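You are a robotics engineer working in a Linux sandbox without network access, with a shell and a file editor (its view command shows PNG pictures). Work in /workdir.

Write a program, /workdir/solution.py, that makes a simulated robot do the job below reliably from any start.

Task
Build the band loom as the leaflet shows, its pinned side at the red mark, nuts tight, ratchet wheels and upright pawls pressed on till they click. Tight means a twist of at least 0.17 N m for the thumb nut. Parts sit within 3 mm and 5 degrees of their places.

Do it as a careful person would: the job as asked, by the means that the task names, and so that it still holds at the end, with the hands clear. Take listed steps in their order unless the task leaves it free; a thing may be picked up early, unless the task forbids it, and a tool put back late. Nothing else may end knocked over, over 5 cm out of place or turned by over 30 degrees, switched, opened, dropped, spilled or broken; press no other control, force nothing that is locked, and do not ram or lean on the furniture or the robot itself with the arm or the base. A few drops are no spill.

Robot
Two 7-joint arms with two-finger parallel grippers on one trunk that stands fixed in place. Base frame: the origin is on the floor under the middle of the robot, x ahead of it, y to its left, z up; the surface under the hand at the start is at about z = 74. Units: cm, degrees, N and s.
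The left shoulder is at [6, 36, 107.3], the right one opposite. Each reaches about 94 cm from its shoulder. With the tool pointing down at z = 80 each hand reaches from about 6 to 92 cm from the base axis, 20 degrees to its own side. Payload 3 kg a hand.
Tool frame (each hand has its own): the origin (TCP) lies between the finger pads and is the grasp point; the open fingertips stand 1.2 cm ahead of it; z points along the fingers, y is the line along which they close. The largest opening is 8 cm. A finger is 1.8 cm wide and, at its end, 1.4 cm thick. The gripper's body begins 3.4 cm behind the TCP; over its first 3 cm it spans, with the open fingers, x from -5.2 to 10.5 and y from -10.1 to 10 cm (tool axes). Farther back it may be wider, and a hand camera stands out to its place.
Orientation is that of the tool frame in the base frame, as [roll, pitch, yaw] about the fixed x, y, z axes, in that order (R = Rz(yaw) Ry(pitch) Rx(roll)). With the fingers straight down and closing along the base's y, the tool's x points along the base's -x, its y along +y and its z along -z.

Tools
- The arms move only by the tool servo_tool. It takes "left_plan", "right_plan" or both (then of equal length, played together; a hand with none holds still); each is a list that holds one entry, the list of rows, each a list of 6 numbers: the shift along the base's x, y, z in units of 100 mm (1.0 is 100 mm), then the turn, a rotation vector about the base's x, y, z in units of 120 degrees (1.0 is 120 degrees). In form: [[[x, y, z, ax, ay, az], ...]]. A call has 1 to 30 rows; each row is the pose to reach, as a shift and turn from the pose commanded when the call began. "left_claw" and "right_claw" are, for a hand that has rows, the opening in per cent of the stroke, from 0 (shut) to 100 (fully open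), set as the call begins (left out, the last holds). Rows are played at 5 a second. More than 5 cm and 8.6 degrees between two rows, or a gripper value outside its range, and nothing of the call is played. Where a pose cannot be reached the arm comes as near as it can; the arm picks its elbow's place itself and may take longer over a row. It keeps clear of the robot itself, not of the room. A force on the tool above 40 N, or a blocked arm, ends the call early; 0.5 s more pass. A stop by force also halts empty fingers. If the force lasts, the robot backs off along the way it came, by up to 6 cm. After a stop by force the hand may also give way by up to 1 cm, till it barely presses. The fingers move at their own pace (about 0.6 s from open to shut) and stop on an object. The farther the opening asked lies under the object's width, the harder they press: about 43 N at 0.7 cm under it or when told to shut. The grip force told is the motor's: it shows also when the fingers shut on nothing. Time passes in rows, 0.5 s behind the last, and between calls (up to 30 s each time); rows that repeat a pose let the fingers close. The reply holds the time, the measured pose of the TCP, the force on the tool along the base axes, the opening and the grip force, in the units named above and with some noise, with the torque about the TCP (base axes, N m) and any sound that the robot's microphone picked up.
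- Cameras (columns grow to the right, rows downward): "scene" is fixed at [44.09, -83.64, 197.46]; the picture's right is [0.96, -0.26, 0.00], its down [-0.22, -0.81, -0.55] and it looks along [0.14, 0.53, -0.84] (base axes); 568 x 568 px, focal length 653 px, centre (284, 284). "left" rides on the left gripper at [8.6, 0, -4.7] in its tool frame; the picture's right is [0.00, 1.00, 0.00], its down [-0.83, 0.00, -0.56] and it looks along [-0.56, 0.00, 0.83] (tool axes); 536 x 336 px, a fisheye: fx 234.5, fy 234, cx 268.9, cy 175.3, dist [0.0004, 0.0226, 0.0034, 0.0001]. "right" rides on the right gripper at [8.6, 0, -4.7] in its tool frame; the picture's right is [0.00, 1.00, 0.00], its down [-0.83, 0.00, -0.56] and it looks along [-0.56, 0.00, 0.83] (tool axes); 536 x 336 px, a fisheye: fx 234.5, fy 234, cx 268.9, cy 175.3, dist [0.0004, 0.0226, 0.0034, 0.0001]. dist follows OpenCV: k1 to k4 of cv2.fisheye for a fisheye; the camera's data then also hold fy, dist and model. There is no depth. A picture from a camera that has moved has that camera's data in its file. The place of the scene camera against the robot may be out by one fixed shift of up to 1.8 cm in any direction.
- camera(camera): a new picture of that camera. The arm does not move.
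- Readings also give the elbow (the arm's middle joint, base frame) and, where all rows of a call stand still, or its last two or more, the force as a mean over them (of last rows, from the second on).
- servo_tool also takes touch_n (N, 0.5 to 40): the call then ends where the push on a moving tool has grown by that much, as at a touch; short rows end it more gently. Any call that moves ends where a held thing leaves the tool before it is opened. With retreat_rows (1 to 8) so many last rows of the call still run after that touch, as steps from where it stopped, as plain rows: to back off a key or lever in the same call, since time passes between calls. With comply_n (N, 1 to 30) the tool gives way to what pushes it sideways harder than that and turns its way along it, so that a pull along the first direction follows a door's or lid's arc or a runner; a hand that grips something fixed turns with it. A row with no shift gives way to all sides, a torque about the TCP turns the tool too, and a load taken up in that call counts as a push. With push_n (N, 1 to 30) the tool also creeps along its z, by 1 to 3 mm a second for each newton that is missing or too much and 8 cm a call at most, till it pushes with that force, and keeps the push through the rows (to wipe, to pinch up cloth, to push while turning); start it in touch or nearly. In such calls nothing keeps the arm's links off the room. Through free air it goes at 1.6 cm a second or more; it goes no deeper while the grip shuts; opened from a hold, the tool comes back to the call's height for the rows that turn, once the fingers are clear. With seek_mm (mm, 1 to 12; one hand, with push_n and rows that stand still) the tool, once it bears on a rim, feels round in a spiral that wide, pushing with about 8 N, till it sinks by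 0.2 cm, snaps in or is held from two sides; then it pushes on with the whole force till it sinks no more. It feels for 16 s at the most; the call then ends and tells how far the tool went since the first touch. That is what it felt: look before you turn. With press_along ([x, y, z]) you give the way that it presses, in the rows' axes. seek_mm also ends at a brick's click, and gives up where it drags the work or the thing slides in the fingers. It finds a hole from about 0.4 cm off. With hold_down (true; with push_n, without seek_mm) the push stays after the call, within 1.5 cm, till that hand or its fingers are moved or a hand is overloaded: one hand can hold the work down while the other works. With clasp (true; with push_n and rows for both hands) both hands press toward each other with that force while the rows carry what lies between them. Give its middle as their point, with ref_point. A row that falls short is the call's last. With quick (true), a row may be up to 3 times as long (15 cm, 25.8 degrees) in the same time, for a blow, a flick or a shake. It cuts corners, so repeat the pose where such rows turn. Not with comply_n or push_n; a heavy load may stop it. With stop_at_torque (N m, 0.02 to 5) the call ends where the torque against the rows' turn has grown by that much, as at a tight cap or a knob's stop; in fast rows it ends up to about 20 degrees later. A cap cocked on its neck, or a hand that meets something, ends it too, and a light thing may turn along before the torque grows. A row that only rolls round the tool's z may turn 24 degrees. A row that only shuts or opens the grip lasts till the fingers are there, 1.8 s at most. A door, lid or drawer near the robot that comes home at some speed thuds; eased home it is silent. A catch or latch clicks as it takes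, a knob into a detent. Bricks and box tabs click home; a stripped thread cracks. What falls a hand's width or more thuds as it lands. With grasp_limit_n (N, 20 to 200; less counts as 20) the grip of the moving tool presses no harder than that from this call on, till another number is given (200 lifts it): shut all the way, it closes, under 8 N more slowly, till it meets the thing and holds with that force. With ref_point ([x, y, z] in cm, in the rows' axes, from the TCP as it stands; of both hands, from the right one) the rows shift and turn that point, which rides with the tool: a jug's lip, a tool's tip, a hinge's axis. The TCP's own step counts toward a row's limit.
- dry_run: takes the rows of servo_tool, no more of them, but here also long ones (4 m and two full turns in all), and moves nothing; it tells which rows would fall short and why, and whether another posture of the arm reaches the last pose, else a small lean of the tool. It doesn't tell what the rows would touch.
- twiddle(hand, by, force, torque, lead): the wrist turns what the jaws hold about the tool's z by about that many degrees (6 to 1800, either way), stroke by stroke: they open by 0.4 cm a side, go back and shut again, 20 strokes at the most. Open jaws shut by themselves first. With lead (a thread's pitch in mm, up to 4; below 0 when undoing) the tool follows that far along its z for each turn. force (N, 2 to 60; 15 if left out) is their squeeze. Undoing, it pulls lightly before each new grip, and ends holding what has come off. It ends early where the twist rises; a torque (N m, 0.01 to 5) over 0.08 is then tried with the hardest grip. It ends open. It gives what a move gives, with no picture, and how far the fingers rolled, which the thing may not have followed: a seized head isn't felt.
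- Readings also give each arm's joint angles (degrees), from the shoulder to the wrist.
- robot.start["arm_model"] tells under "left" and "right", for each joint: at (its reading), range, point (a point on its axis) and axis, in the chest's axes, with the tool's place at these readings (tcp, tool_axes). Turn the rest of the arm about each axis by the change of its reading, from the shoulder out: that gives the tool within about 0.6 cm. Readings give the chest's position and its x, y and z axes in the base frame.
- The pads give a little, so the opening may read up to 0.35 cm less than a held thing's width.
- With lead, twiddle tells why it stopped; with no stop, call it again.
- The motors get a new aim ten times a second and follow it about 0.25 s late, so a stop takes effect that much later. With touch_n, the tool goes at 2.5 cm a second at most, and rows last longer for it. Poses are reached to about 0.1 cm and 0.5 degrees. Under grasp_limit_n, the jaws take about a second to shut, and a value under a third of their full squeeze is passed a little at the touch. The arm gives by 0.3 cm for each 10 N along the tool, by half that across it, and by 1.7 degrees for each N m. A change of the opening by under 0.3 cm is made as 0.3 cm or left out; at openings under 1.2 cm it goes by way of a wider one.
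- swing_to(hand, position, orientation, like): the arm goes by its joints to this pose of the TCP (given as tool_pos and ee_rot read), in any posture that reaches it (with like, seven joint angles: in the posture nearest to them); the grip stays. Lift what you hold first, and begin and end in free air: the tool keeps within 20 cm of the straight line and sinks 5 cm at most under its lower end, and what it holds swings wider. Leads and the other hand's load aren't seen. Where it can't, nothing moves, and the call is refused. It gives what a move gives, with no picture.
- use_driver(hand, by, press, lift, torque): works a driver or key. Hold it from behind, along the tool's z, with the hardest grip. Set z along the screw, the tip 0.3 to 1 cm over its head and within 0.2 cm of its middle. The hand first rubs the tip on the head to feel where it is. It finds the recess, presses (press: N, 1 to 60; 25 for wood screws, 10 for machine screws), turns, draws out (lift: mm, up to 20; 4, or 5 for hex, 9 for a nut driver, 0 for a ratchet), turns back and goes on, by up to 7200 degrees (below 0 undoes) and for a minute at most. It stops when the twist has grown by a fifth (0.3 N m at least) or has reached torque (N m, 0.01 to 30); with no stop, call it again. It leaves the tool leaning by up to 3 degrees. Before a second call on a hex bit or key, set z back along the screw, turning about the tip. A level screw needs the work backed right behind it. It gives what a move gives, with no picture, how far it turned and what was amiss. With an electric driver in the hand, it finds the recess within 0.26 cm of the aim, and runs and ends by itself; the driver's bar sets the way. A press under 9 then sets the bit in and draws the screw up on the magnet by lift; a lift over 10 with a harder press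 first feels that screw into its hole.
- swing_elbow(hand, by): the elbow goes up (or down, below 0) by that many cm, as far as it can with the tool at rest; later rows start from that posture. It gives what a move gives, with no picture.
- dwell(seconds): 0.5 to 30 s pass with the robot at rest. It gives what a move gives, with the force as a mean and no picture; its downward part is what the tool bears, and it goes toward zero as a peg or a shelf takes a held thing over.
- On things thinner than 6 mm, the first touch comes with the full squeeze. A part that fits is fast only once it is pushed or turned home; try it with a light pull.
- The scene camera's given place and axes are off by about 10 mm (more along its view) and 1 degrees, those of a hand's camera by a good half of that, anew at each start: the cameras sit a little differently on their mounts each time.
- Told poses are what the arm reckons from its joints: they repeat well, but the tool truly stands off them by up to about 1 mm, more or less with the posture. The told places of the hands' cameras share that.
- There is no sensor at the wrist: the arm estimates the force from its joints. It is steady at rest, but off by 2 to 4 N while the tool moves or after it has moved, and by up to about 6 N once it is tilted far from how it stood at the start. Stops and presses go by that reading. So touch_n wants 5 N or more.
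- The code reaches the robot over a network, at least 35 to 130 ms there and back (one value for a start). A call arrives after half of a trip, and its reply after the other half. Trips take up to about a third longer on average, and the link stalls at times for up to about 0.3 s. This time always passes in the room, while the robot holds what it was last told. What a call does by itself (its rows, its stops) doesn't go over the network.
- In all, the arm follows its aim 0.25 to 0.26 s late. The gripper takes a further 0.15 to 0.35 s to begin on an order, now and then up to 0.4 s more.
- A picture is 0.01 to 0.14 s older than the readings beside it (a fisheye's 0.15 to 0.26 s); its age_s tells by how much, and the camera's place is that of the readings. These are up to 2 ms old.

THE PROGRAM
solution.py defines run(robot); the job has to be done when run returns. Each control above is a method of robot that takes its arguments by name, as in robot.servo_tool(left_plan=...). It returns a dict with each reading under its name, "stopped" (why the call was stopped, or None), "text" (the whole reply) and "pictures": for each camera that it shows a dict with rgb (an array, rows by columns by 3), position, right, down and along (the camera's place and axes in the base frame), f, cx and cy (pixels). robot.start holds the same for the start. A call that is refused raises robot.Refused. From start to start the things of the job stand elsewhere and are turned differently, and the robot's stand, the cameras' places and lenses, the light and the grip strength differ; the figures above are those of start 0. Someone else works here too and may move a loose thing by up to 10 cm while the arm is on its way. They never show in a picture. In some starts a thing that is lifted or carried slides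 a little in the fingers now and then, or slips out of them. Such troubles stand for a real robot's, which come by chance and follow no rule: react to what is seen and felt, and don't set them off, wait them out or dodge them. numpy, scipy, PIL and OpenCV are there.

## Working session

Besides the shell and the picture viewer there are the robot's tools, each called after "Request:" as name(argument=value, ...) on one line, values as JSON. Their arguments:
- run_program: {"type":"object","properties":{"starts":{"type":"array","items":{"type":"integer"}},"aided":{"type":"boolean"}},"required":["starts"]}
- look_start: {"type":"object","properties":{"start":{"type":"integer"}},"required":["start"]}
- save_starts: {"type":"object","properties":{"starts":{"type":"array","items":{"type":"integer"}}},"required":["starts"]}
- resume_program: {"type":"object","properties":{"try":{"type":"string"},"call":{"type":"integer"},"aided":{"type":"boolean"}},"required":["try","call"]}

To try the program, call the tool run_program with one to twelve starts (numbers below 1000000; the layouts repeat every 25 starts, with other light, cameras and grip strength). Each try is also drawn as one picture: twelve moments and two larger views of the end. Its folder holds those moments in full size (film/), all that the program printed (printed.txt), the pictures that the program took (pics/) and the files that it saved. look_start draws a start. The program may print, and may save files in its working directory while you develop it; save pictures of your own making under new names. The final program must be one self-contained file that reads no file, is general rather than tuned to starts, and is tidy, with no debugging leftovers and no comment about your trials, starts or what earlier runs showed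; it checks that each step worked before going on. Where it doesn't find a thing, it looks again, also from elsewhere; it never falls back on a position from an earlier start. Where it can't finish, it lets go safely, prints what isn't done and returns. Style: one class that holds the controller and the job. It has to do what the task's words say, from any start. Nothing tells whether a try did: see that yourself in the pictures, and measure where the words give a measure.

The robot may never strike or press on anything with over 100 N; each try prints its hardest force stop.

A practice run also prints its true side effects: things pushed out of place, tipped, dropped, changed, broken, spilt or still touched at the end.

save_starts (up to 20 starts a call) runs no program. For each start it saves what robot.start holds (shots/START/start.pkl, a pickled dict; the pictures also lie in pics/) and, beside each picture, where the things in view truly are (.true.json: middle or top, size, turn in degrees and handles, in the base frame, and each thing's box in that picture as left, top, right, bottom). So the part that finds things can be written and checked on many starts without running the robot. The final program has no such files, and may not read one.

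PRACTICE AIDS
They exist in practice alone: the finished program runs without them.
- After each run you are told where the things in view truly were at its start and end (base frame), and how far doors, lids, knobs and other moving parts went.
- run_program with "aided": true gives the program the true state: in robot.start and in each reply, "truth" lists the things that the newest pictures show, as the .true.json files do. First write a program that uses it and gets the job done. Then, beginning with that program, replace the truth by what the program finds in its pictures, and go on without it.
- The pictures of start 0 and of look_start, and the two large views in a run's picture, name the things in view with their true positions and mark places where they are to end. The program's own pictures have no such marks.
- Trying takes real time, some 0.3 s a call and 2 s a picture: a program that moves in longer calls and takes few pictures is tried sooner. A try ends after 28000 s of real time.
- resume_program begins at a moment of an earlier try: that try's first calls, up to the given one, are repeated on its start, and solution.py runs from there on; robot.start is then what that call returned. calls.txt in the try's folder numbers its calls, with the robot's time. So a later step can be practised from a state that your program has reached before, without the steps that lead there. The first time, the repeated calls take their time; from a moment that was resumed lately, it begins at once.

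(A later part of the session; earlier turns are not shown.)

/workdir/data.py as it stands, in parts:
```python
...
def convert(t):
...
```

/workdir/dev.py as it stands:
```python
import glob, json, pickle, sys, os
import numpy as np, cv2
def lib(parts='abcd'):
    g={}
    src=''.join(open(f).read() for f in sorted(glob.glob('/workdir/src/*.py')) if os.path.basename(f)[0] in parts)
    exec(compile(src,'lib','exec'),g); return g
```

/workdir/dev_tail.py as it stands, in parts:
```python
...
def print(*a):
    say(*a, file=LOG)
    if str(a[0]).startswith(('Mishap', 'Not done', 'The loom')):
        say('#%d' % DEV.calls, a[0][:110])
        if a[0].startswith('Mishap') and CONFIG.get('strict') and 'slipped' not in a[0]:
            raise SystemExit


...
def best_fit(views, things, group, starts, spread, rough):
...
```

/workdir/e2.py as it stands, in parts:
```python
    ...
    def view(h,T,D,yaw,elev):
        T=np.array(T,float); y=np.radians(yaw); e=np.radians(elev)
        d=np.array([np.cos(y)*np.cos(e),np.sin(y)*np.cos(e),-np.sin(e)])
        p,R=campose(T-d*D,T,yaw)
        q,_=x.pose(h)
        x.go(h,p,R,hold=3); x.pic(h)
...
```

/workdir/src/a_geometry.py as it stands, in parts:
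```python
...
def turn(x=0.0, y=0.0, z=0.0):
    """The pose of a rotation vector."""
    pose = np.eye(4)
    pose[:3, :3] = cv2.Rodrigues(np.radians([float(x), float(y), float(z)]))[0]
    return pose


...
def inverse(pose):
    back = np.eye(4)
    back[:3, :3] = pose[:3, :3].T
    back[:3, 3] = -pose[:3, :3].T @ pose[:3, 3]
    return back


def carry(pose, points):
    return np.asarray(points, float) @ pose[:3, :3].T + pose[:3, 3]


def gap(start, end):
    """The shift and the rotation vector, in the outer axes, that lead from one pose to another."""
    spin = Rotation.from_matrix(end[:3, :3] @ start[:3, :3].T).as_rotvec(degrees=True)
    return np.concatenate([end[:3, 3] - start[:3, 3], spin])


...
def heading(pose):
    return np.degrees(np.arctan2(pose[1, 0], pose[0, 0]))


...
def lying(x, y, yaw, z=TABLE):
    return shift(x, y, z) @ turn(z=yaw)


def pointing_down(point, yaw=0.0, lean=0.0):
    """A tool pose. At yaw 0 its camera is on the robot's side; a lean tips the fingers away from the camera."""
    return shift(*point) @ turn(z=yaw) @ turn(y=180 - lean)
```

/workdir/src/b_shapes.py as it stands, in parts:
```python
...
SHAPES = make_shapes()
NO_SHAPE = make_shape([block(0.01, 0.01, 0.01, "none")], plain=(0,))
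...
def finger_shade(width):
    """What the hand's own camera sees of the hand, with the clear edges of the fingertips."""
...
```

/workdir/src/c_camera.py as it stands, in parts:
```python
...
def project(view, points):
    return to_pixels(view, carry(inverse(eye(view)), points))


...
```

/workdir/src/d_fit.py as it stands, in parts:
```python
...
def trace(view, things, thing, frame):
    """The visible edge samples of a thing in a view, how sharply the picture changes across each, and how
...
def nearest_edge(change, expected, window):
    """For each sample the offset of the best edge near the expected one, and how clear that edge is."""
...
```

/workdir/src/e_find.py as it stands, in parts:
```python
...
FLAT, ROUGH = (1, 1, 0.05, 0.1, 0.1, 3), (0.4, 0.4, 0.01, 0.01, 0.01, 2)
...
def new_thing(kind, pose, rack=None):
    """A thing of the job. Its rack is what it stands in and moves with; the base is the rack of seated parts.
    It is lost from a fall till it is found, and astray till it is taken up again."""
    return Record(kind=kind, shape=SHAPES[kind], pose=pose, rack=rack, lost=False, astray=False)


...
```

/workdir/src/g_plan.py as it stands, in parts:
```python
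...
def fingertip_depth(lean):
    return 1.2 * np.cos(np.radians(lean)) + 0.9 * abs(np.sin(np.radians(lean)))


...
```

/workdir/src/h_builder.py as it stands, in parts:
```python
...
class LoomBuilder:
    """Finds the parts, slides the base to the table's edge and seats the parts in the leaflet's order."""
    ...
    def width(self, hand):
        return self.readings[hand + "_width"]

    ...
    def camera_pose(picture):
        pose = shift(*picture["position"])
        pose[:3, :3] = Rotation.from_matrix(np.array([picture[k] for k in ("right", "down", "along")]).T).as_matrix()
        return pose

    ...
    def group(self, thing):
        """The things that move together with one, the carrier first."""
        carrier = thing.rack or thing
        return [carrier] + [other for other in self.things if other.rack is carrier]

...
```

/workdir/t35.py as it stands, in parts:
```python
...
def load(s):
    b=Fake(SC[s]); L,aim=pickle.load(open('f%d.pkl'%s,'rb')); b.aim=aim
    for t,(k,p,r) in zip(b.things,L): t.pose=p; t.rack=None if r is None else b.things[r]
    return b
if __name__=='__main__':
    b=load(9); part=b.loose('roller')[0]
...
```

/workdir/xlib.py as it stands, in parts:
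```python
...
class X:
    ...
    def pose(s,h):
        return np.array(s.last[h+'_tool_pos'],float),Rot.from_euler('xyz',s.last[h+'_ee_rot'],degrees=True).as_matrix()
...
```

```bash
cd /workdir && for s in 26 27 29 33 34 35 37 39 48 61; do echo "--- $s"; awk '/== 25/,/== 27/' runs/032_start$s/log.txt | grep -E "pick wheel|\(wheel\)|held wheel|seated|Mishap|snap|sits" | sed -E 's/ +/ /g; s/TEXT.*(heard: [a-z]+).*/\1/' | cut -c1-130 | grep -v "best.* of 1 (wheel)" | head -24; done
```

```text
--- 26
 pick wheel right at [92.0, -36.1, 76.7] z[0.5, -0.02, -0.87] w2.4 cost 3.5 -> [72.0, -6.0, 74.0]
 #828 best126 of 3 (wheel) share 0.87 n109 step [0.0, -0.04, -0.01, 0.02, 0.01, -0.66]
 #836 fit127 (wheel) share 0.77 n85 step [0.0, -0.04, 0.13, 0.0, -0.41, 0.05]
 #836 held wheel [0.0, -0.04, 0.13, 0.0, -0.41, 0.05]
 pick wheel right at [72.0, -6.0, 76.2] z[-0.0, 0.0, -1.0] w2.4 cost 1.1 -> [53.7, 8.5, 83.7]
 #844 best129 of 3 (wheel) share 0.73 n94 step [-0.17, -0.03, 0.01, 0.0, 0.01, -2.48]
 #859 fit131 (wheel) share 0.57 n82 step [-0.03, -0.01, 0.02, 0.01, 0.05, 0.02]
 #859 best132 of 25 (wheel) share 0.66 n87 step [-0.08, -0.03, 0.1, -0.0, 0.49, 0.01]
 #859 best133 of 25 (wheel) share 0.65 n86 step [0.01, 0.02, -0.02, 0.01, 0.47, 0.04]
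 #859 held wheel [-0.11, -0.04, 0.12, 0.01, 0.55, 0.03]
 #862 heard: snap
 seated wheel off [-0.31, -0.1, -0.64, 2.99, -1.18, 0.94]
 #870 sits wheel True
 pick wheel right at [90.8, -14.9, 76.7] z[0.54, 0.03, -0.84] w2.4 cost 4.8 -> [75.0, -3.0, 74.0]
 #881 best137 of 3 (wheel) share 0.89 n112 step [0.04, -0.06, 0.04, 0.0, -0.01, -0.14]
 #889 fit138 (wheel) share 0.49 n41 step [0.2, -0.0, 0.04, 0.01, -0.26, 0.07]
 #889 best139 of 25 (wheel) share 0.51 n46 step [0.04, -0.0, 0.01, -0.01, -2.0, 0.16]
 #889 held wheel [0.2, -0.0, 0.04, 0.01, -0.26, 0.07]
 pick wheel right at [75.0, -3.0, 76.2] z[-0.0, 0.0, -1.0] w2.4 cost 1.0 -> [53.8, -10.8, 83.8]
 #897 best140 of 3 (wheel) share 0.66 n84 step [-0.02, 0.08, 0.02, -0.01, 0.0, -3.82]
 #912 fit142 (wheel) share 0.41 n45 step [-0.09, -0.0, 0.05, -0.01, -0.03, 0.1]
 #912 best143 of 25 (wheel) share 0.54 n58 step [0.11, 0.04, -0.15, -0.01, 4.39, -0.01]
 #912 best144 of 25 (wheel) share 0.52 n57 step [-0.04, 0.02, 0.03, -0.01, 0.1, -0.01]
 #912 held wheel [0.02, 0.04, -0.09, -0.02, 4.36, 0.08] SLID
--- 27
 pick wheel right at [88.0, -34.5, 76.4] z[0.29, -0.1, -0.95] w2.4 cost 2.0 -> [54.3, 2.3, 83.7]
 #745 best130 of 3 (wheel) share 0.68 n80 step [0.15, -0.06, -0.01, 0.01, -0.01, 0.13]
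 #760 fit132 (wheel) share 0.70 n74 step [0.04, 0.03, -0.06, -0.02, 0.31, 0.12]
 #760 best133 of 25 (wheel) share 0.79 n84 step [0.08, -0.01, -0.07, -0.01, 1.21, -0.05]
 #760 held wheel [0.13, 0.03, -0.13, -0.03, 1.52, 0.07]
 #764 heard: snap
 seated wheel off [-0.15, -0.03, -0.04, -1.17, -0.32, 0.04]
 #772 sits wheel True
 pick wheel right at [88.0, -49.8, 76.7] z[0.37, -0.23, -0.9] w2.4 cost 2.6 -> [72.0, -9.0, 74.0]
 #782 best138 of 3 (wheel) share 0.77 n87 step [-0.05, -0.04, -0.01, -0.01, -0.01, -0.72]
 #790 fit139 (wheel) share 0.60 n74 step [-0.03, 0.03, -0.06, 0.0, -0.2, 0.02]
 #790 best140 of 25 (wheel) share 0.62 n73 step [0.07, 0.0, 0.04, -0.02, -2.14, 0.05]
 #790 held wheel [-0.03, 0.03, -0.06, 0.0, -0.2, 0.02]
 pick wheel right at [72.0, -9.0, 76.2] z[-0.0, 0.0, -1.0] w2.4 cost 1.1 -> [54.0, -17.2, 83.8]
 #798 best141 of 3 (wheel) share 0.68 n76 step [-0.07, 0.01, -0.0, -0.0, 0.01, 0.18]
 #814 fit143 (wheel) share 0.68 n70 step [-0.12, 0.01, 0.14, 0.01, 0.2, 0.0]
 #814 best144 of 25 (wheel) share 0.68 n70 step [0.07, -0.02, -0.09, 0.01, 4.0, 0.07]
 #814 held wheel [-0.12, 0.01, 0.14, 0.01, 0.2, 0.0]
 #818 heard: snap
 seated wheel off [0.42, -0.23, -0.48, -0.13, 1.64, 0.11]
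 #826 sits wheel True
--- 29
 pick wheel right at [83.9, -36.4, 76.2] z[0.0, -0.0, -1.0] w2.4 cost 1.3 -> [53.7, -0.8, 83.5]
 #767 best134 of 3 (wheel) share 0.65 n77 step [0.14, 0.01, 0.02, 0.01, -0.01, -1.41]
Mishap: it found no way there; nothing moved.
Mishap: it found no way there; nothing moved.
 #779 fit135 (wheel) share 0.27 n28 step [-0.1, 0.02, 0.04, 0.0, 0.14, -0.1]
 #779 best136 of 25 (wheel) share 0.36 n38 step [0.04, -0.06, -0.08, -0.0, 3.77, -0.0]
 #779 best137 of 25 (wheel) share 0.36 n38 step [-0.01, 0.01, 0.01, -0.0, -0.48, 0.08]
 #779 held wheel [-0.06, -0.04, -0.05, 0.01, 3.91, -0.1] SLID
 pick wheel right at [72.0, -12.0, 76.2] z[-0.0, 0.0, -1.0] w2.4 cost 1.1 -> [53.8, -1.0, 83.7]
 #790 best139 of 3 (wheel) share 0.67 n85 step [0.08, -0.1, 0.01, 0.0, -0.0, 5.34]
 #806 fit141 (wheel) share 0.39 n43 step [0.18, -0.05, -0.08, -0.01, -0.22, 0.03]
 #806 best142 of 25 (wheel) share 0.50 n54 step [0.08, -0.04, -0.15, 0.02, 5.07, -0.02]
 #806 best143 of 25 (wheel) share 0.50 n53 step [-0.02, -0.0, 0.01, -0.01, -0.14, -0.06]
 #806 held wheel [0.26, -0.1, -0.23, 0.01, 4.85, 0.0] SLID
Mishap: the wheel has slid in the fingers.
Mishap: the right hand has no room where it is to go.
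Mishap: the right hand has no room where it is to go.
Mishap: the right hand has no room where it is to go.
Mishap: the right hand has no room where it is to go.
Mishap: the right hand has no room where it is to go.
--- 33
 pick wheel right at [90.7, -36.6, 76.7] z[0.44, 0.01, -0.9] w2.4 cost 3.0 -> [75.0, -3.0, 74.0]
 #744 best128 of 3 (wheel) share 0.82 n85 step [-0.0, 0.03, 0.01, 0.0, -0.0, -0.1]
 #752 fit129 (wheel) share 0.57 n69 step [-0.05, 0.08, -0.09, -0.01, 0.02, 0.06]
 #752 best130 of 25 (wheel) share 0.70 n77 step [0.13, 0.01, 0.03, 0.0, -3.04, 0.01]
 #752 best131 of 25 (wheel) share 0.71 n78 step [-0.03, 0.01, 0.01, 0.03, 0.44, -0.11]
 #752 held wheel [0.08, 0.09, -0.06, -0.0, -3.02, 0.07]
 pick wheel right at [75.0, -3.0, 76.2] z[0.0, 0.0, -1.0] w2.4 cost 0.9 -> [54.2, 4.5, 83.7]
 #759 best132 of 3 (wheel) share 0.76 n84 step [-0.11, -0.04, 0.01, 0.0, -0.0, 0.85]
 #774 fit134 (wheel) share 0.70 n70 step [-0.01, 0.08, 0.07, 0.01, 0.07, -0.05]
 #774 best135 of 25 (wheel) share 0.72 n72 step [0.06, 0.02, -0.09, 0.01, 2.82, 0.12]
 #774 held wheel [-0.01, 0.08, 0.07, 0.01, 0.07, -0.05]
 #778 heard: snap
 seated wheel off [-0.3, -0.11, -0.22, -1.2, -0.15, 0.05]
 #786 sits wheel True
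 pick wheel right at [91.3, -27.7, 76.7] z[0.5, -0.07, -0.87] w2.4 cost 3.4 -> [75.0, -3.0, 74.0]
 #797 best139 of 3 (wheel) share 0.91 n103 step [-0.06, 0.04, 0.02, 0.01, 0.0, -1.39]
 #805 fit140 (wheel) share 0.38 n42 step [0.15, 0.07, -0.03, 0.0, -0.35, -0.2]
 #805 best141 of 25 (wheel) share 0.47 n43 step [-0.35, -0.01, 0.35, 0.01, -1.81, 0.06]
 #805 best142 of 25 (wheel) share 0.46 n42 step [-0.0, 0.0, 0.0, 0.01, 0.12, -0.08]
 #805 held wheel [-0.19, 0.07, 0.31, 0.01, -2.15, -0.14]
 pick wheel right at [75.0, -3.0, 76.2] z[-0.0, 0.0, -1.0] w2.4 cost 1.1 -> [54.3, -14.8, 83.7]
 #813 best143 of 3 (wheel) share 0.77 n84 step [-0.03, -0.02, 0.01, 0.01, 0.01, 5.41]
 #828 fit145 (wheel) share 0.38 n40 step [0.3, 0.03, 0.02, -0.01, 0.14, -0.01]
 #828 best146 of 25 (wheel) share 0.56 n59 step [-0.32, 0.06, 0.33, -0.01, 5.14, 0.03]
--- 34
 pick wheel right at [87.8, -36.8, 76.4] z[0.29, 0.11, -0.95] w2.4 cost 1.8 -> [58.9, 14.7, 83.8]
 #761 best137 of 3 (wheel) share 0.75 n90 step [0.13, 0.08, -0.01, -0.02, 0.0, -0.33]
 #776 fit139 (wheel) share 0.74 n70 step [0.02, 0.0, -0.08, -0.0, 0.18, 0.07]
 #776 best140 of 25 (wheel) share 0.79 n77 step [0.04, 0.01, -0.03, -0.01, 0.55, -0.05]
 #776 held wheel [0.02, 0.0, -0.08, -0.0, 0.18, 0.07]
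 #780 heard: snap
 seated wheel off [-0.26, -0.15, -0.11, -0.07, -1.17, 0.0]
 #788 sits wheel True
 pick wheel right at [88.4, -19.9, 76.4] z[0.31, 0.0, -0.95] w2.4 cost 2.9 -> [58.8, -4.8, 83.7]
 #798 best144 of 3 (wheel) share 0.76 n90 step [0.43, -0.09, -0.0, 0.01, 0.01, -11.57]
 #813 fit146 (wheel) share 0.75 n70 step [0.02, 0.02, -0.12, 0.0, 0.28, -0.05]
 #813 best147 of 25 (wheel) share 0.77 n75 step [0.03, -0.0, -0.02, -0.02, 0.37, 0.02]
 #813 held wheel [0.02, 0.02, -0.12, 0.0, 0.28, -0.05]
 #817 heard: snap
 seated wheel off [0.22, 0.0, -0.05, -0.6, 0.15, -0.02]
 #825 sits wheel True
--- 35
 pick wheel right at [87.3, -34.8, 76.3] z[0.17, -0.02, -0.98] w2.4 cost 2.0 -> [58.7, 1.3, 83.7]
 #775 best142 of 3 (wheel) share 0.69 n90 step [0.06, -0.15, 0.01, 0.0, -0.01, -0.82]
 #790 fit144 (wheel) share 0.75 n81 step [-0.0, -0.0, 0.02, 0.0, 0.41, 0.14]
 #790 best145 of 25 (wheel) share 0.81 n89 step [0.08, -0.01, -0.07, -0.01, 1.66, 0.1]
 #790 held wheel [-0.0, -0.0, 0.02, 0.0, 0.41, 0.14]
 #796 heard: snap
 seated wheel off [-0.23, -0.14, -0.31, 0.88, -1.25, -0.12]
 #804 sits wheel True
 pick wheel right at [88.9, -50.8, 76.6] z[0.4, -0.19, -0.9] w2.4 cost 2.8 -> [81.0, -15.0, 74.0]
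 #814 best149 of 3 (wheel) share 0.85 n107 step [-0.11, -0.03, 0.03, 0.01, 0.0, -0.53]
 #822 fit150 (wheel) share 0.71 n93 step [-0.0, 0.03, 0.01, -0.0, -0.09, 0.04]
 #822 best151 of 25 (wheel) share 0.73 n95 step [0.01, 0.01, 0.03, 0.02, -0.86, -0.01]
 #822 held wheel [-0.0, 0.03, 0.01, -0.0, -0.09, 0.04]
 pick wheel right at [81.0, -15.0, 76.2] z[0.0, 0.0, -1.0] w2.4 cost 1.3 -> [59.0, -18.0, 83.9]
 #830 best152 of 3 (wheel) share 0.72 n89 step [0.08, 0.22, 0.02, -0.0, -0.01, 0.0]
 #845 fit154 (wheel) share 0.68 n72 step [-0.06, -0.0, 0.06, -0.01, 0.31, 0.06]
 #845 best155 of 25 (wheel) share 0.69 n74 step [0.08, -0.01, -0.09, 0.01, 3.33, 0.16]
 #845 held wheel [-0.06, -0.0, 0.06, -0.01, 0.31, 0.06]
 #851 heard: snap
 seated wheel off [0.49, -0.18, -0.34, 0.85, 2.49, 0.45]
 #859 sits wheel True
--- 37
 pick wheel right at [80.7, -39.7, 76.2] z[-0.0, -0.0, -1.0] w2.4 cost 0.9 -> [53.8, -6.1, 83.8]
 #772 best125 of 3 (wheel) share 0.69 n89 step [0.06, 0.04, 0.02, -0.01, -0.0, 0.05]
 #787 fit127 (wheel) share 0.74 n81 step [-0.08, 0.03, 0.03, 0.0, 0.37, 0.04]
 #787 best128 of 25 (wheel) share 0.75 n82 step [-0.01, -0.0, 0.0, 0.0, 0.74, 0.08]
 #787 held wheel [-0.08, 0.03, 0.03, 0.0, 0.37, 0.04]
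 #790 heard: snap
 seated wheel off [-0.25, -0.14, -0.14, -0.12, -0.51, 0.05]
 #798 sits wheel True
 pick wheel right at [89.9, -50.0, 76.7] z[0.44, -0.04, -0.9] w2.4 cost 3.2 -> [72.0, -6.0, 74.0]
 #809 best132 of 3 (wheel) share 0.82 n109 step [-0.07, -0.02, 0.03, 0.01, 0.02, -0.32]
 #817 fit133 (wheel) share 0.63 n84 step [0.01, 0.0, -0.01, 0.02, -0.19, -0.1]
 #817 best134 of 25 (wheel) share 0.66 n79 step [0.04, -0.01, 0.04, -0.02, -1.46, -0.01]
 #817 held wheel [0.01, 0.0, -0.01, 0.02, -0.19, -0.1]
 pick wheel left at [72.0, -6.0, 76.2] z[-0.0, -0.0, -1.0] w2.4 cost 1.7 -> [53.8, -25.5, 83.7]
 #825 best135 of 3 (wheel) share 0.64 n82 step [-0.07, 0.14, -0.0, -0.0, 0.01, 0.22]
 #840 fit137 (wheel) share 0.44 n47 step [0.1, 0.05, -0.14, 0.01, -0.19, -0.0]
 #840 best138 of 25 (wheel) share 0.49 n56 step [0.03, 0.03, 0.09, -0.02, 4.37, 0.27]
 #840 held wheel [0.1, 0.05, -0.14, 0.01, -0.19, -0.0]
 #843 heard: snap
 seated wheel off [0.41, 0.07, -0.2, 0.02, 2.06, 0.13]
 #851 sits wheel True
--- 39
 pick wheel right at [88.3, -36.5, 76.4] z[0.3, -0.08, -0.95] w2.4 cost 2.0 -> [54.2, 6.5, 83.8]
 #849 best153 of 3 (wheel) share 0.72 n97 step [0.1, 0.02, 0.0, 0.01, 0.0, 1.33]
Mishap: the wheel slipped from the fingers.
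 pick wheel right at [88.2, -36.4, 76.4] z[0.3, -0.07, -0.95] w2.4 cost 1.9 -> [54.3, 6.4, 83.7]
 #882 best155 of 3 (wheel) share 0.71 n96 step [0.01, -0.01, 0.0, 0.0, -0.0, -0.06]
 #897 fit157 (wheel) share 0.83 n91 step [0.04, 0.02, -0.04, -0.02, 0.23, 0.04]
 #897 held wheel [0.04, 0.02, -0.04, -0.02, 0.23, 0.04]
 #900 heard: snap
 seated wheel off [-0.14, 0.03, -0.06, -0.74, -0.66, -0.05]
 #908 sits wheel True
 pick wheel right at [89.1, -26.6, 76.3] z[0.31, -0.02, -0.95] w2.4 cost 2.6 -> [54.0, -13.0, 83.8]
 #918 best162 of 3 (wheel) share 0.07 n9 step [0.01, 0.51, -0.0, -0.0, 0.0, -6.04]
 pick wheel right at [88.5, -34.1, 76.4] z[0.31, -0.02, -0.95] w2.4 cost 1.9 -> [54.0, -13.0, 83.8]
 #939 best163 of 3 (wheel) share 0.69 n95 step [0.03, 0.01, -0.0, 0.01, -0.01, 0.02]
 #954 fit165 (wheel) share 0.80 n92 step [0.07, 0.02, -0.04, 0.0, 0.22, 0.17]
 #954 held wheel [0.07, 0.02, -0.04, 0.0, 0.22, 0.17]
 #958 heard: snap
 seated wheel off [0.21, 0.1, 0.04, -0.29, 0.17, -0.04]
 #966 sits wheel True
--- 48
 pick wheel right at [85.3, -19.9, 76.3] z[0.17, 0.02, -0.98] w2.4 cost 1.7 -> [58.6, 13.8, 83.7]
 #792 best140 of 3 (wheel) share 0.72 n92 step [0.15, -0.01, 0.02, 0.01, -0.01, -0.61]
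 #807 fit142 (wheel) share 0.73 n78 step [0.03, -0.0, -0.07, -0.01, -0.01, -0.01]
 #807 best143 of 25 (wheel) share 0.74 n78 step [0.07, -0.01, -0.08, -0.0, 2.2, -0.19]
 #807 held wheel [0.03, -0.0, -0.07, -0.01, -0.01, -0.01]
 #811 heard: snap
 seated wheel off [-0.25, -0.19, -0.27, -0.04, -0.9, 0.49]
 #819 sits wheel True
 pick wheel right at [87.8, -33.0, 76.4] z[0.29, 0.1, -0.95] w2.4 cost 1.8 -> [59.0, -5.7, 83.8]
 #829 best147 of 3 (wheel) share 0.70 n90 step [0.1, 0.07, -0.01, -0.01, 0.0, -0.35]
 #844 fit149 (wheel) share 0.73 n78 step [0.06, -0.02, -0.09, 0.0, 0.48, 0.03]
 #844 best150 of 25 (wheel) share 0.78 n85 step [0.06, 0.0, -0.05, -0.01, 0.87, -0.12]
 #844 held wheel [0.06, -0.02, -0.09, 0.0, 0.48, 0.03]
 #848 heard: snap
 seated wheel off [0.2, -0.02, -0.05, -0.65, 0.23, 0.0]
 #856 sits wheel True
--- 61
 pick wheel right at [88.9, -19.7, 76.7] z[0.44, -0.01, -0.9] w2.4 cost 2.9 -> [75.0, -3.0, 74.0]
 #724 best128 of 3 (wheel) share 0.79 n96 step [-0.02, -0.03, 0.01, 0.0, -0.0, -1.07]
 #732 fit129 (wheel) share 0.65 n78 step [-0.04, -0.0, -0.08, 0.01, -0.03, -0.05]
 #732 best130 of 25 (wheel) share 0.70 n78 step [0.04, 0.0, 0.05, 0.01, -1.86, 0.02]
 #732 held wheel [-0.04, -0.0, -0.08, 0.01, -0.03, -0.05]
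 pick wheel right at [75.0, -3.0, 76.2] z[0.0, 0.0, -1.0] w2.4 cost 0.9 -> [54.1, 5.6, 83.7]
 #739 best131 of 3 (wheel) share 0.67 n75 step [-0.1, 0.08, 0.0, 0.02, 0.01, 0.6]
 #754 fit133 (wheel) share 0.65 n66 step [-0.12, 0.02, 0.1, -0.0, 0.06, -0.08]
 #754 best134 of 25 (wheel) share 0.68 n68 step [-0.01, -0.0, 0.0, -0.01, 0.43, -0.09]
 #754 held wheel [-0.12, 0.02, 0.1, -0.0, 0.06, -0.08]
 #757 heard: snap
 seated wheel off [-0.24, -0.26, -0.43, -0.11, -1.34, 0.3]
 #765 sits wheel True
 pick wheel right at [91.3, -37.5, 76.7] z[0.44, -0.0, -0.9] w2.4 cost 3.4 -> [75.0, -3.0, 74.0]
 #776 best138 of 3 (wheel) share 0.78 n93 step [0.02, 0.01, 0.02, 0.0, -0.0, -0.45]
 #784 fit139 (wheel) share 0.68 n82 step [-0.03, 0.01, -0.03, 0.01, -0.08, -0.1]
 #784 best140 of 25 (wheel) share 0.70 n77 step [0.01, 0.0, 0.05, 0.0, -1.11, -0.05]
 #784 held wheel [-0.03, 0.01, -0.03, 0.01, -0.08, -0.1]
 pick wheel right at [75.0, -3.0, 76.2] z[-0.0, 0.0, -1.0] w2.4 cost 1.0 -> [53.9, -13.7, 83.7]
 #792 best141 of 3 (wheel) share 0.73 n81 step [-0.01, 0.14, -0.0, 0.01, -0.01, 0.27]
 #807 fit143 (wheel) share 0.63 n64 step [-0.08, 0.01, 0.02, -0.0, 0.02, -0.02]
 #807 best144 of 25 (wheel) share 0.65 n66 step [0.08, 0.02, -0.12, -0.02, 4.21, 0.02]
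 #807 held wheel [-0.08, 0.01, 0.02, -0.0, 0.02, -0.02]
 #813 heard: snap
```

```bash
cd /workdir && ls runs/032_start26/pics | tail -12; ls runs/032_start29/pics | tail -8;  ls runs/032_start33/pics | tail -22; cat runs/032_start26/pics/$(ls runs/032_start26/pics | grep json | tail -1) | head -c 700
```

```text
932_right.json
932_right.png
944_right.json
944_right.png
952_right.json
952_right.png
960_right.json
960_right.png
970_left.json
970_left.png
975_right.json
975_right.png
846_right.json
846_right.png
849_right.json
849_right.png
860_left.json
860_left.png
866_right.json
866_right.png
901_right.json
901_right.png
911_left.json
911_left.png
921_right.json
921_right.png
926_left.json
926_left.png
935_left.json
935_left.png
937_right.json
937_right.png
949_left.json
949_left.png
960_right.json
960_right.png
965_left.json
965_left.png
974_left.json
974_left.png
976_right.json
976_right.png
{"position": [44.69, -10.4, 92.41], "right": [-0.0358, -0.9994, 0.002], "down": [-0.5618, 0.0184, -0.827], "along": [0.8265, -0.0307, -0.5621], "f": 234.5, "cx": 268.9, "cy": 175.3, "fy": 234.0, "dist": [0.0004, 0.0226, 0.0034, 0.0001], "model": "fisheye", "age_s": 0.226}
```

```bash
cd /workdir && ls runs/032_start26/pics | grep png | tr '\n' ' ' | tail -c 500; echo; grep -n "camera" runs/032_start26/calls.txt | awk '{print $1}' | tail -22 | tr '\n' ' '
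```

```text
t.png 415_right.png 423_right.png 432_right.png 436_left.png 485_right.png 492_right.png 500_right.png 503_right.png 551_right.png 558_right.png 566_right.png 570_left.png 618_right.png 625_right.png 633_right.png 636_right.png 685_left.png 706_right.png 725_left.png 746_right.png 766_left.png 861_right.png 865_left.png 876_left.png 889_right.png 898_right.png 906_right.png 916_left.png 921_right.png 930_left.png 932_right.png 944_right.png 952_right.png 960_right.png 970_left.png 975_right.png 
580:580 583:583 630:630 650:650 669:669 689:689 708:708 800:800 804:804 815:815 828:828 836:836 844:844 854:854 859:859 868:868 870:870 881:881 889:889 897:897 907:907 912:912 
```

```bash
cd /workdir && cat > off.py <<'E'
"""Offline: a view from a saved picture, with the state of a checkpoint."""
import dev,pickle,json,sys
G=dev.lib('abcdefgh'); globals().update(G)
from PIL import Image
def state(path):
    st,c=pickle.load(open('runs/'+path,'rb')); b=LoomBuilder.__new__(LoomBuilder); b.__dict__.update(st)
    for t in b.things: t.shape=SHAPES[t.kind]
    return b
def view_from(b,path,width=None):
    hand='left' if 'left' in path else 'right'
    p=json.load(open('runs/'+path+'.json')); rgb=np.array(Image.open('runs/'+path+'.png').convert('RGB'))
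    tool=b.camera_pose(p)@inverse(b.told[hand])
    return Record(rgb=rgb,image=rgb.astype(np.float32),dist=np.array(p['dist']),focus=np.array([p['f'],p['fy']]),centre=np.array([p['cx'],p['cy']]),tool=tool,mount=b.mount[hand],
                  shades=[Record(shape=finger_shade(round(width or b.width(hand),1)),pose=tool)])
def draw(view,things,which,name=None,box=None,k=4):
    im=cv2.resize(np.ascontiguousarray(view.rgb[:,:,::-1]),None,fx=k,fy=k,interpolation=cv2.INTER_CUBIC)
    for w in which:
        t=trace(view,things,w,w.pose)
        if t is not None:
            f,c=nearest_edge(t.change,np.zeros(len(t.weight)),2.0)
            for p,ff,cc in zip(t.pixels,f,c):
                cv2.circle(im,tuple(np.rint(((p+.5)*k-.5)*16).astype(int)),16,(0,255,0) if abs(ff)<.8 and cc>.3 else (255,0,255),-1,cv2.LINE_AA,4)
    if box: im=im[box[1]*k:box[3]*k,box[0]*k:box[2]*k]
    if name: cv2.imwrite(name,im)
    return im
def rnd(a,n=2): return np.round(np.asarray(a,float),n).tolist()
E
cat > t1.py <<'E'
from off import *
b=state('032_start26/ck_rec912.pkl'); v=view_from(b,'032_start26/pics/975_right')
ld=b.load['right']; print(rnd(gap(v.tool,b.tool('right'))), rnd(ld.held))
box=(190,150,350,300)
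a=draw(v,b.things,[],box=box); c=draw(v,b.things,[ld.part],box=box)
v2=view_from(b,'032_start26/pics/960_right',3.5)
cv2.imwrite('v/w1.png',np.hstack([a,c,draw(v2,[],[],box=(190,110,350,260))]))
E
python3 t1.py
```

```text
[0.02, -0.01, 0.05, 0.16, -0.09, -0.05] [[-0.0, 1.0, -0.08, 0.21], [1.0, 0.0, -0.0, 0.04], [-0.0, -0.08, -1.0, 2.06], [0.0, 0.0, 0.0, 1.0]]
```

View /workdir/v/w1.png

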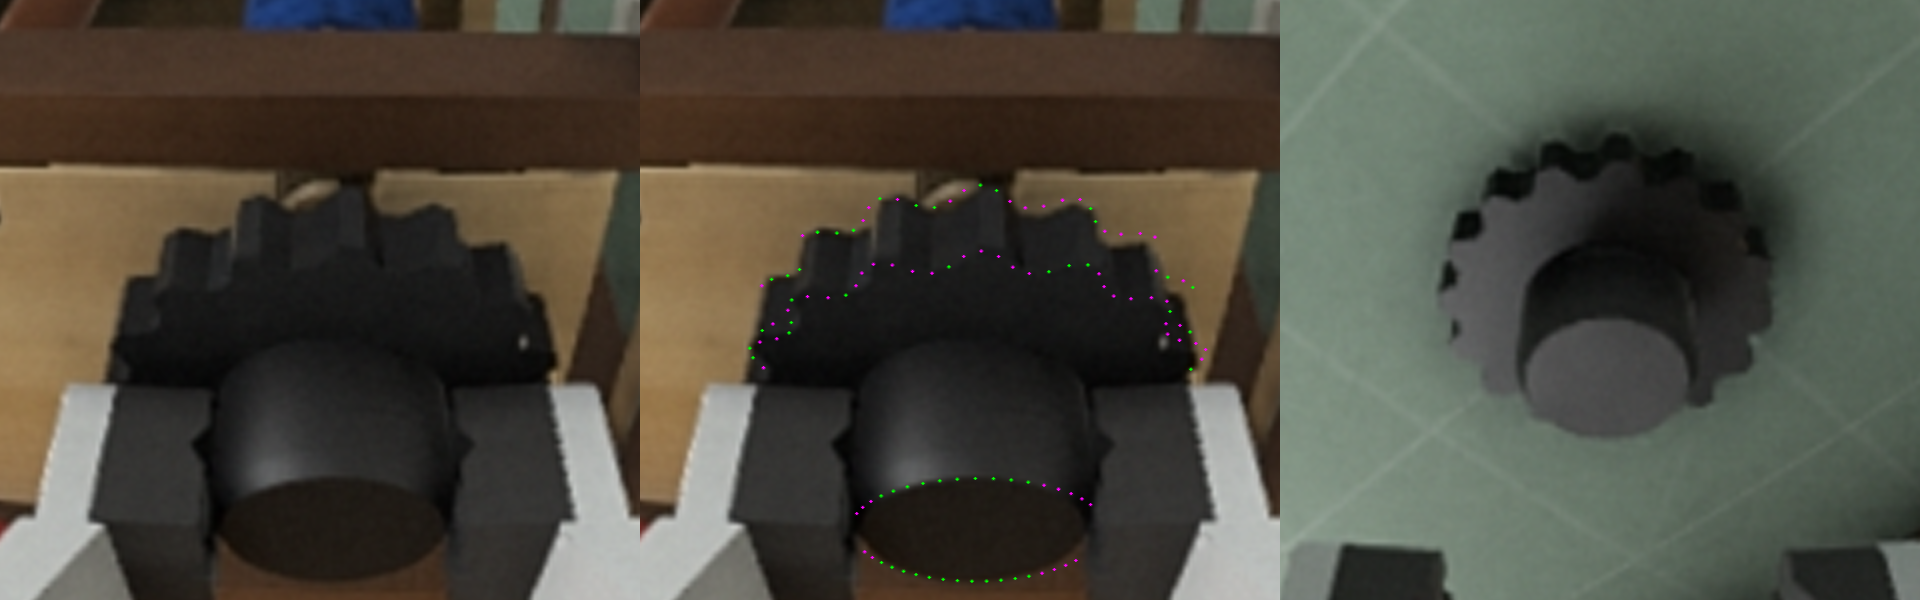

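```bash
cd /workdir && cat > t2.py <<'E'
from off import *
rows=[]
for run,ck,pic,xy in (('032_start26','ck_rec912','960_right',(75,-3)),('032_start26','ck_rec912','906_right',(72,-6))):
    b=state(run+'/'+ck+'.pkl'); v=view_from(b,run+'/pics/'+pic,3.5)
    w=new_thing('wheel',lying(*xy,0)); g=[Record(shape=NO_SHAPE,pose=w.pose.copy()),w]
    f=best_fit([v],[w],g,[w.pose@turn(z=p) for p in np.arange(0,22.5,3)],FLAT,ROUGH); print(f.share,rnd(w.pose[:3,3]),heading(w.pose))
    gx,gy=np.meshgrid(np.arange(-3,3,.01),np.arange(3,-3,-.01))
    P=carry(w.pose,np.stack([gx,gy,gx*0+.8],-1).reshape(-1,3)).reshape(600,600,3)
    px=project(v,P).astype(np.float32)
    im=cv2.remap(v.rgb,px[...,0],px[...,1],cv2.INTER_CUBIC); im=np.clip(im.astype(float)*1.7,0,255).astype(np.uint8)[:,:,::-1].copy()
    for e in SHAPES['wheel'].edges[:,0]:
        if abs(e[2]-.8)<.01: cv2.circle(im,(int((e[0]+3)*100),int((3-e[1])*100)),1,(0,255,0),-1)
    rows.append(im)
cv2.imwrite('v/w2.png',np.hstack(rows))
E
python3 t2.py
```

```text
0.6606020776049318 [74.98, -2.92, 74.01] 18.68277958124601
0.7252710084897428 [71.83, -6.03, 74.01] -2.4793381330813267
```

View /workdir/v/w2.png

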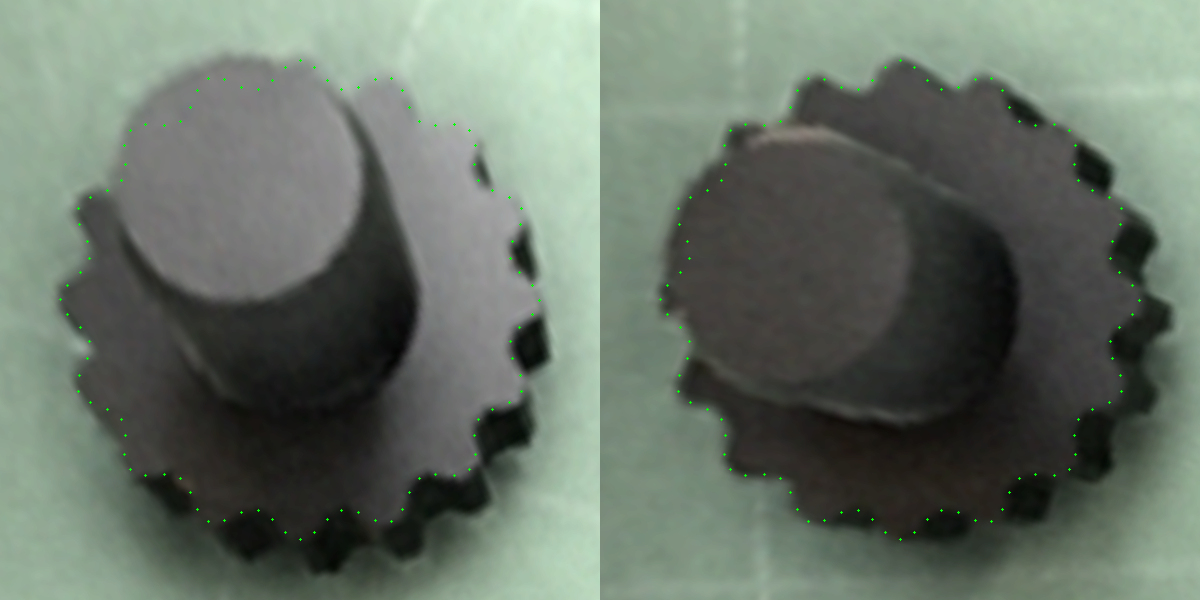

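```bash
cd /workdir && cat > wd.py <<'E'
from off import *
import glob,re,os
def pics(run):
    fs=sorted((f[5:-4] for f in glob.glob('runs/%s/pics/*.png'%run) if not os.path.basename(f).startswith('000')),key=lambda f:int(os.path.basename(f).split('_')[0]))
    cs=[int(l.split()[0]) for l in open('runs/%s/calls.txt'%run) if 'camera' in l]
    return dict(zip(cs,fs)) if len(cs)==len(fs) else {}
def held_views(kind,runs):
    out=[]
    for run in runs:
        m=pics(run)
        if not m: print('no pics',run); continue
        b=state(run+'/ck_end.pkl'); z=None
        for l in open('runs/%s/log.txt'%run):
            q=re.match(r'\s+pick %s \w+ at .* z\[(.*?)\]'%kind,l)
            if q: z=eval(q.group(1))
            q=re.match(r'\s+#(\d+) held %s'%kind,l)
            if q: out.append((run,int(q.group(1)),round(np.degrees(np.arccos(min(1,-z[2])))),view_from(b,m[int(q.group(1))],2.35 if kind=='wheel' else 1.72)))
    return out
RUNS=['032_start%d'%s for s in (26,27,29,33,34,35,37,39,48,61)]
if __name__=='__main__':
    D=held_views('wheel',RUNS); print(len(D))
    ims=[cv2.resize(np.clip(v.rgb[175:305,200:340,::-1]*1.6,0,255).astype(np.uint8),None,fx=2,fy=2,interpolation=cv2.INTER_CUBIC) for _,_,_,v in D]
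    for im,d in zip(ims,D): cv2.putText(im,'%s %d L%d'%(d[0][-2:],d[1],d[2]),(4,14),0,.5,(0,255,255),1)
    ims+= [ims[0]*0]*(-len(ims)%7)
    cv2.imwrite('v/w3.png',np.vstack([np.hstack(ims[i:i+7]) for i in range(0,len(ims),7)]))
E
python3 wd.py
```

```text
Traceback (most recent call last):
  File "/workdir/wd.py", line 21, in <module>
    D=held_views('wheel',RUNS); print(len(D))
  File "/workdir/wd.py", line 17, in held_views
    if q: out.append((run,int(q.group(1)),round(np.degrees(np.arccos(min(1,-z[2])))),view_from(b,m[int(q.group(1))],2.35 if kind=='wheel' else 1.72)))
                                                                                                 ~^^^^^^^^^^^^^^^^^
KeyError: 779
```

View /workdir/v/w3.png

```text
The path /workdir/v/w3.png does not exist. Please provide a valid path.
```

```bash
cd /workdir && sed -i 's/view_from(b,m\[int(q.group(1))\]/view_from(b,m[max(c for c in m if c<=int(q.group(1)))]/' wd.py && python3 wd.py
```

```text
29
```

View /workdir/v/w3.png

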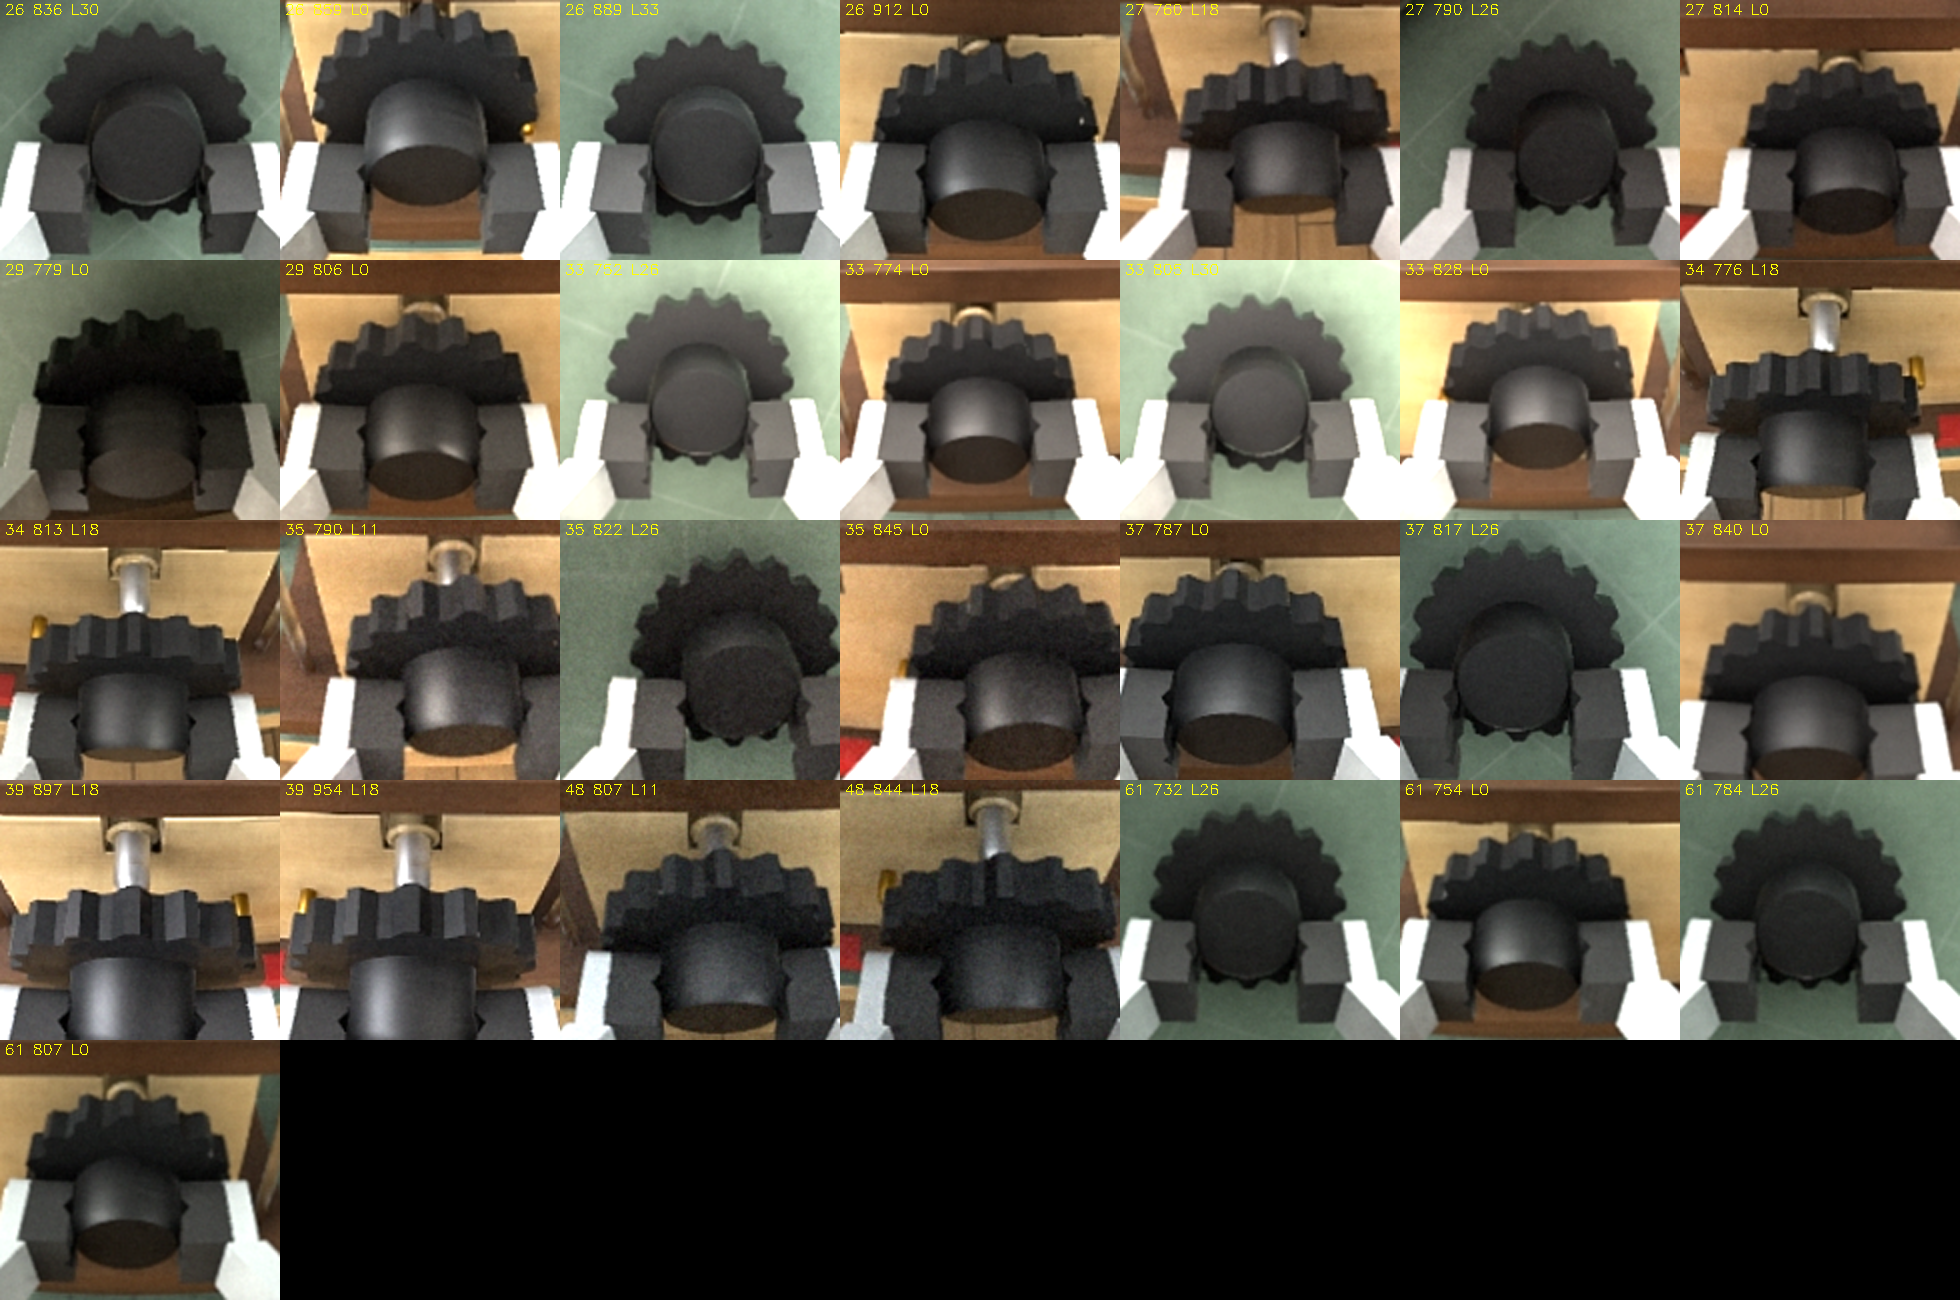

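```bash
cd /workdir && cat > t3.py <<'E'
from wd import *
D=held_views('wheel',RUNS)
ims=[]
for run,c,lean,v in D:
    if lean<25 or len(ims)==6: continue
    hold=pointing_down((0.9,0,1.2+fingertip_depth(lean)),0,-lean)
    w=new_thing('wheel',v.tool@inverse(hold)); g=[Record(shape=NO_SHAPE,pose=w.pose.copy()),w]
    f=best_fit([v],[w],g,[w.pose@turn(z=p) for p in np.arange(0,22.5,3)],(.15,.05,.15,.2,.2,3),(.1,.05,.1,.1,.1,1)); print(f.share)
    gx,gy=np.meshgrid(np.arange(3,-3,-.01),np.arange(3,-3,-.01))
    base=v.tool@inverse(hold); base[:3,3]=w.pose[:3,3]
    P=carry(base,np.stack([gy,gx,gx*0+.8],-1).reshape(-1,3)).reshape(600,600,3)
    px=project(v,P).astype(np.float32)
    im=cv2.remap(v.rgb,px[...,0],px[...,1],cv2.INTER_CUBIC); im=np.clip(im.astype(float)*1.7,0,255).astype(np.uint8)[:,:,::-1].copy()
    for r in (200,220,240): cv2.circle(im,(300,300),r,(0,255,0),1)
    ims.append(im)
cv2.imwrite('v/w2.png',np.vstack([np.hstack(ims[:3]),np.hstack(ims[3:])]))
E
python3 t3.py
```

```text
0.777870592216322
0.835644926224571
0.5618205025487552
0.6538151787393225
0.7023030641660426
0.7099300939371413
```

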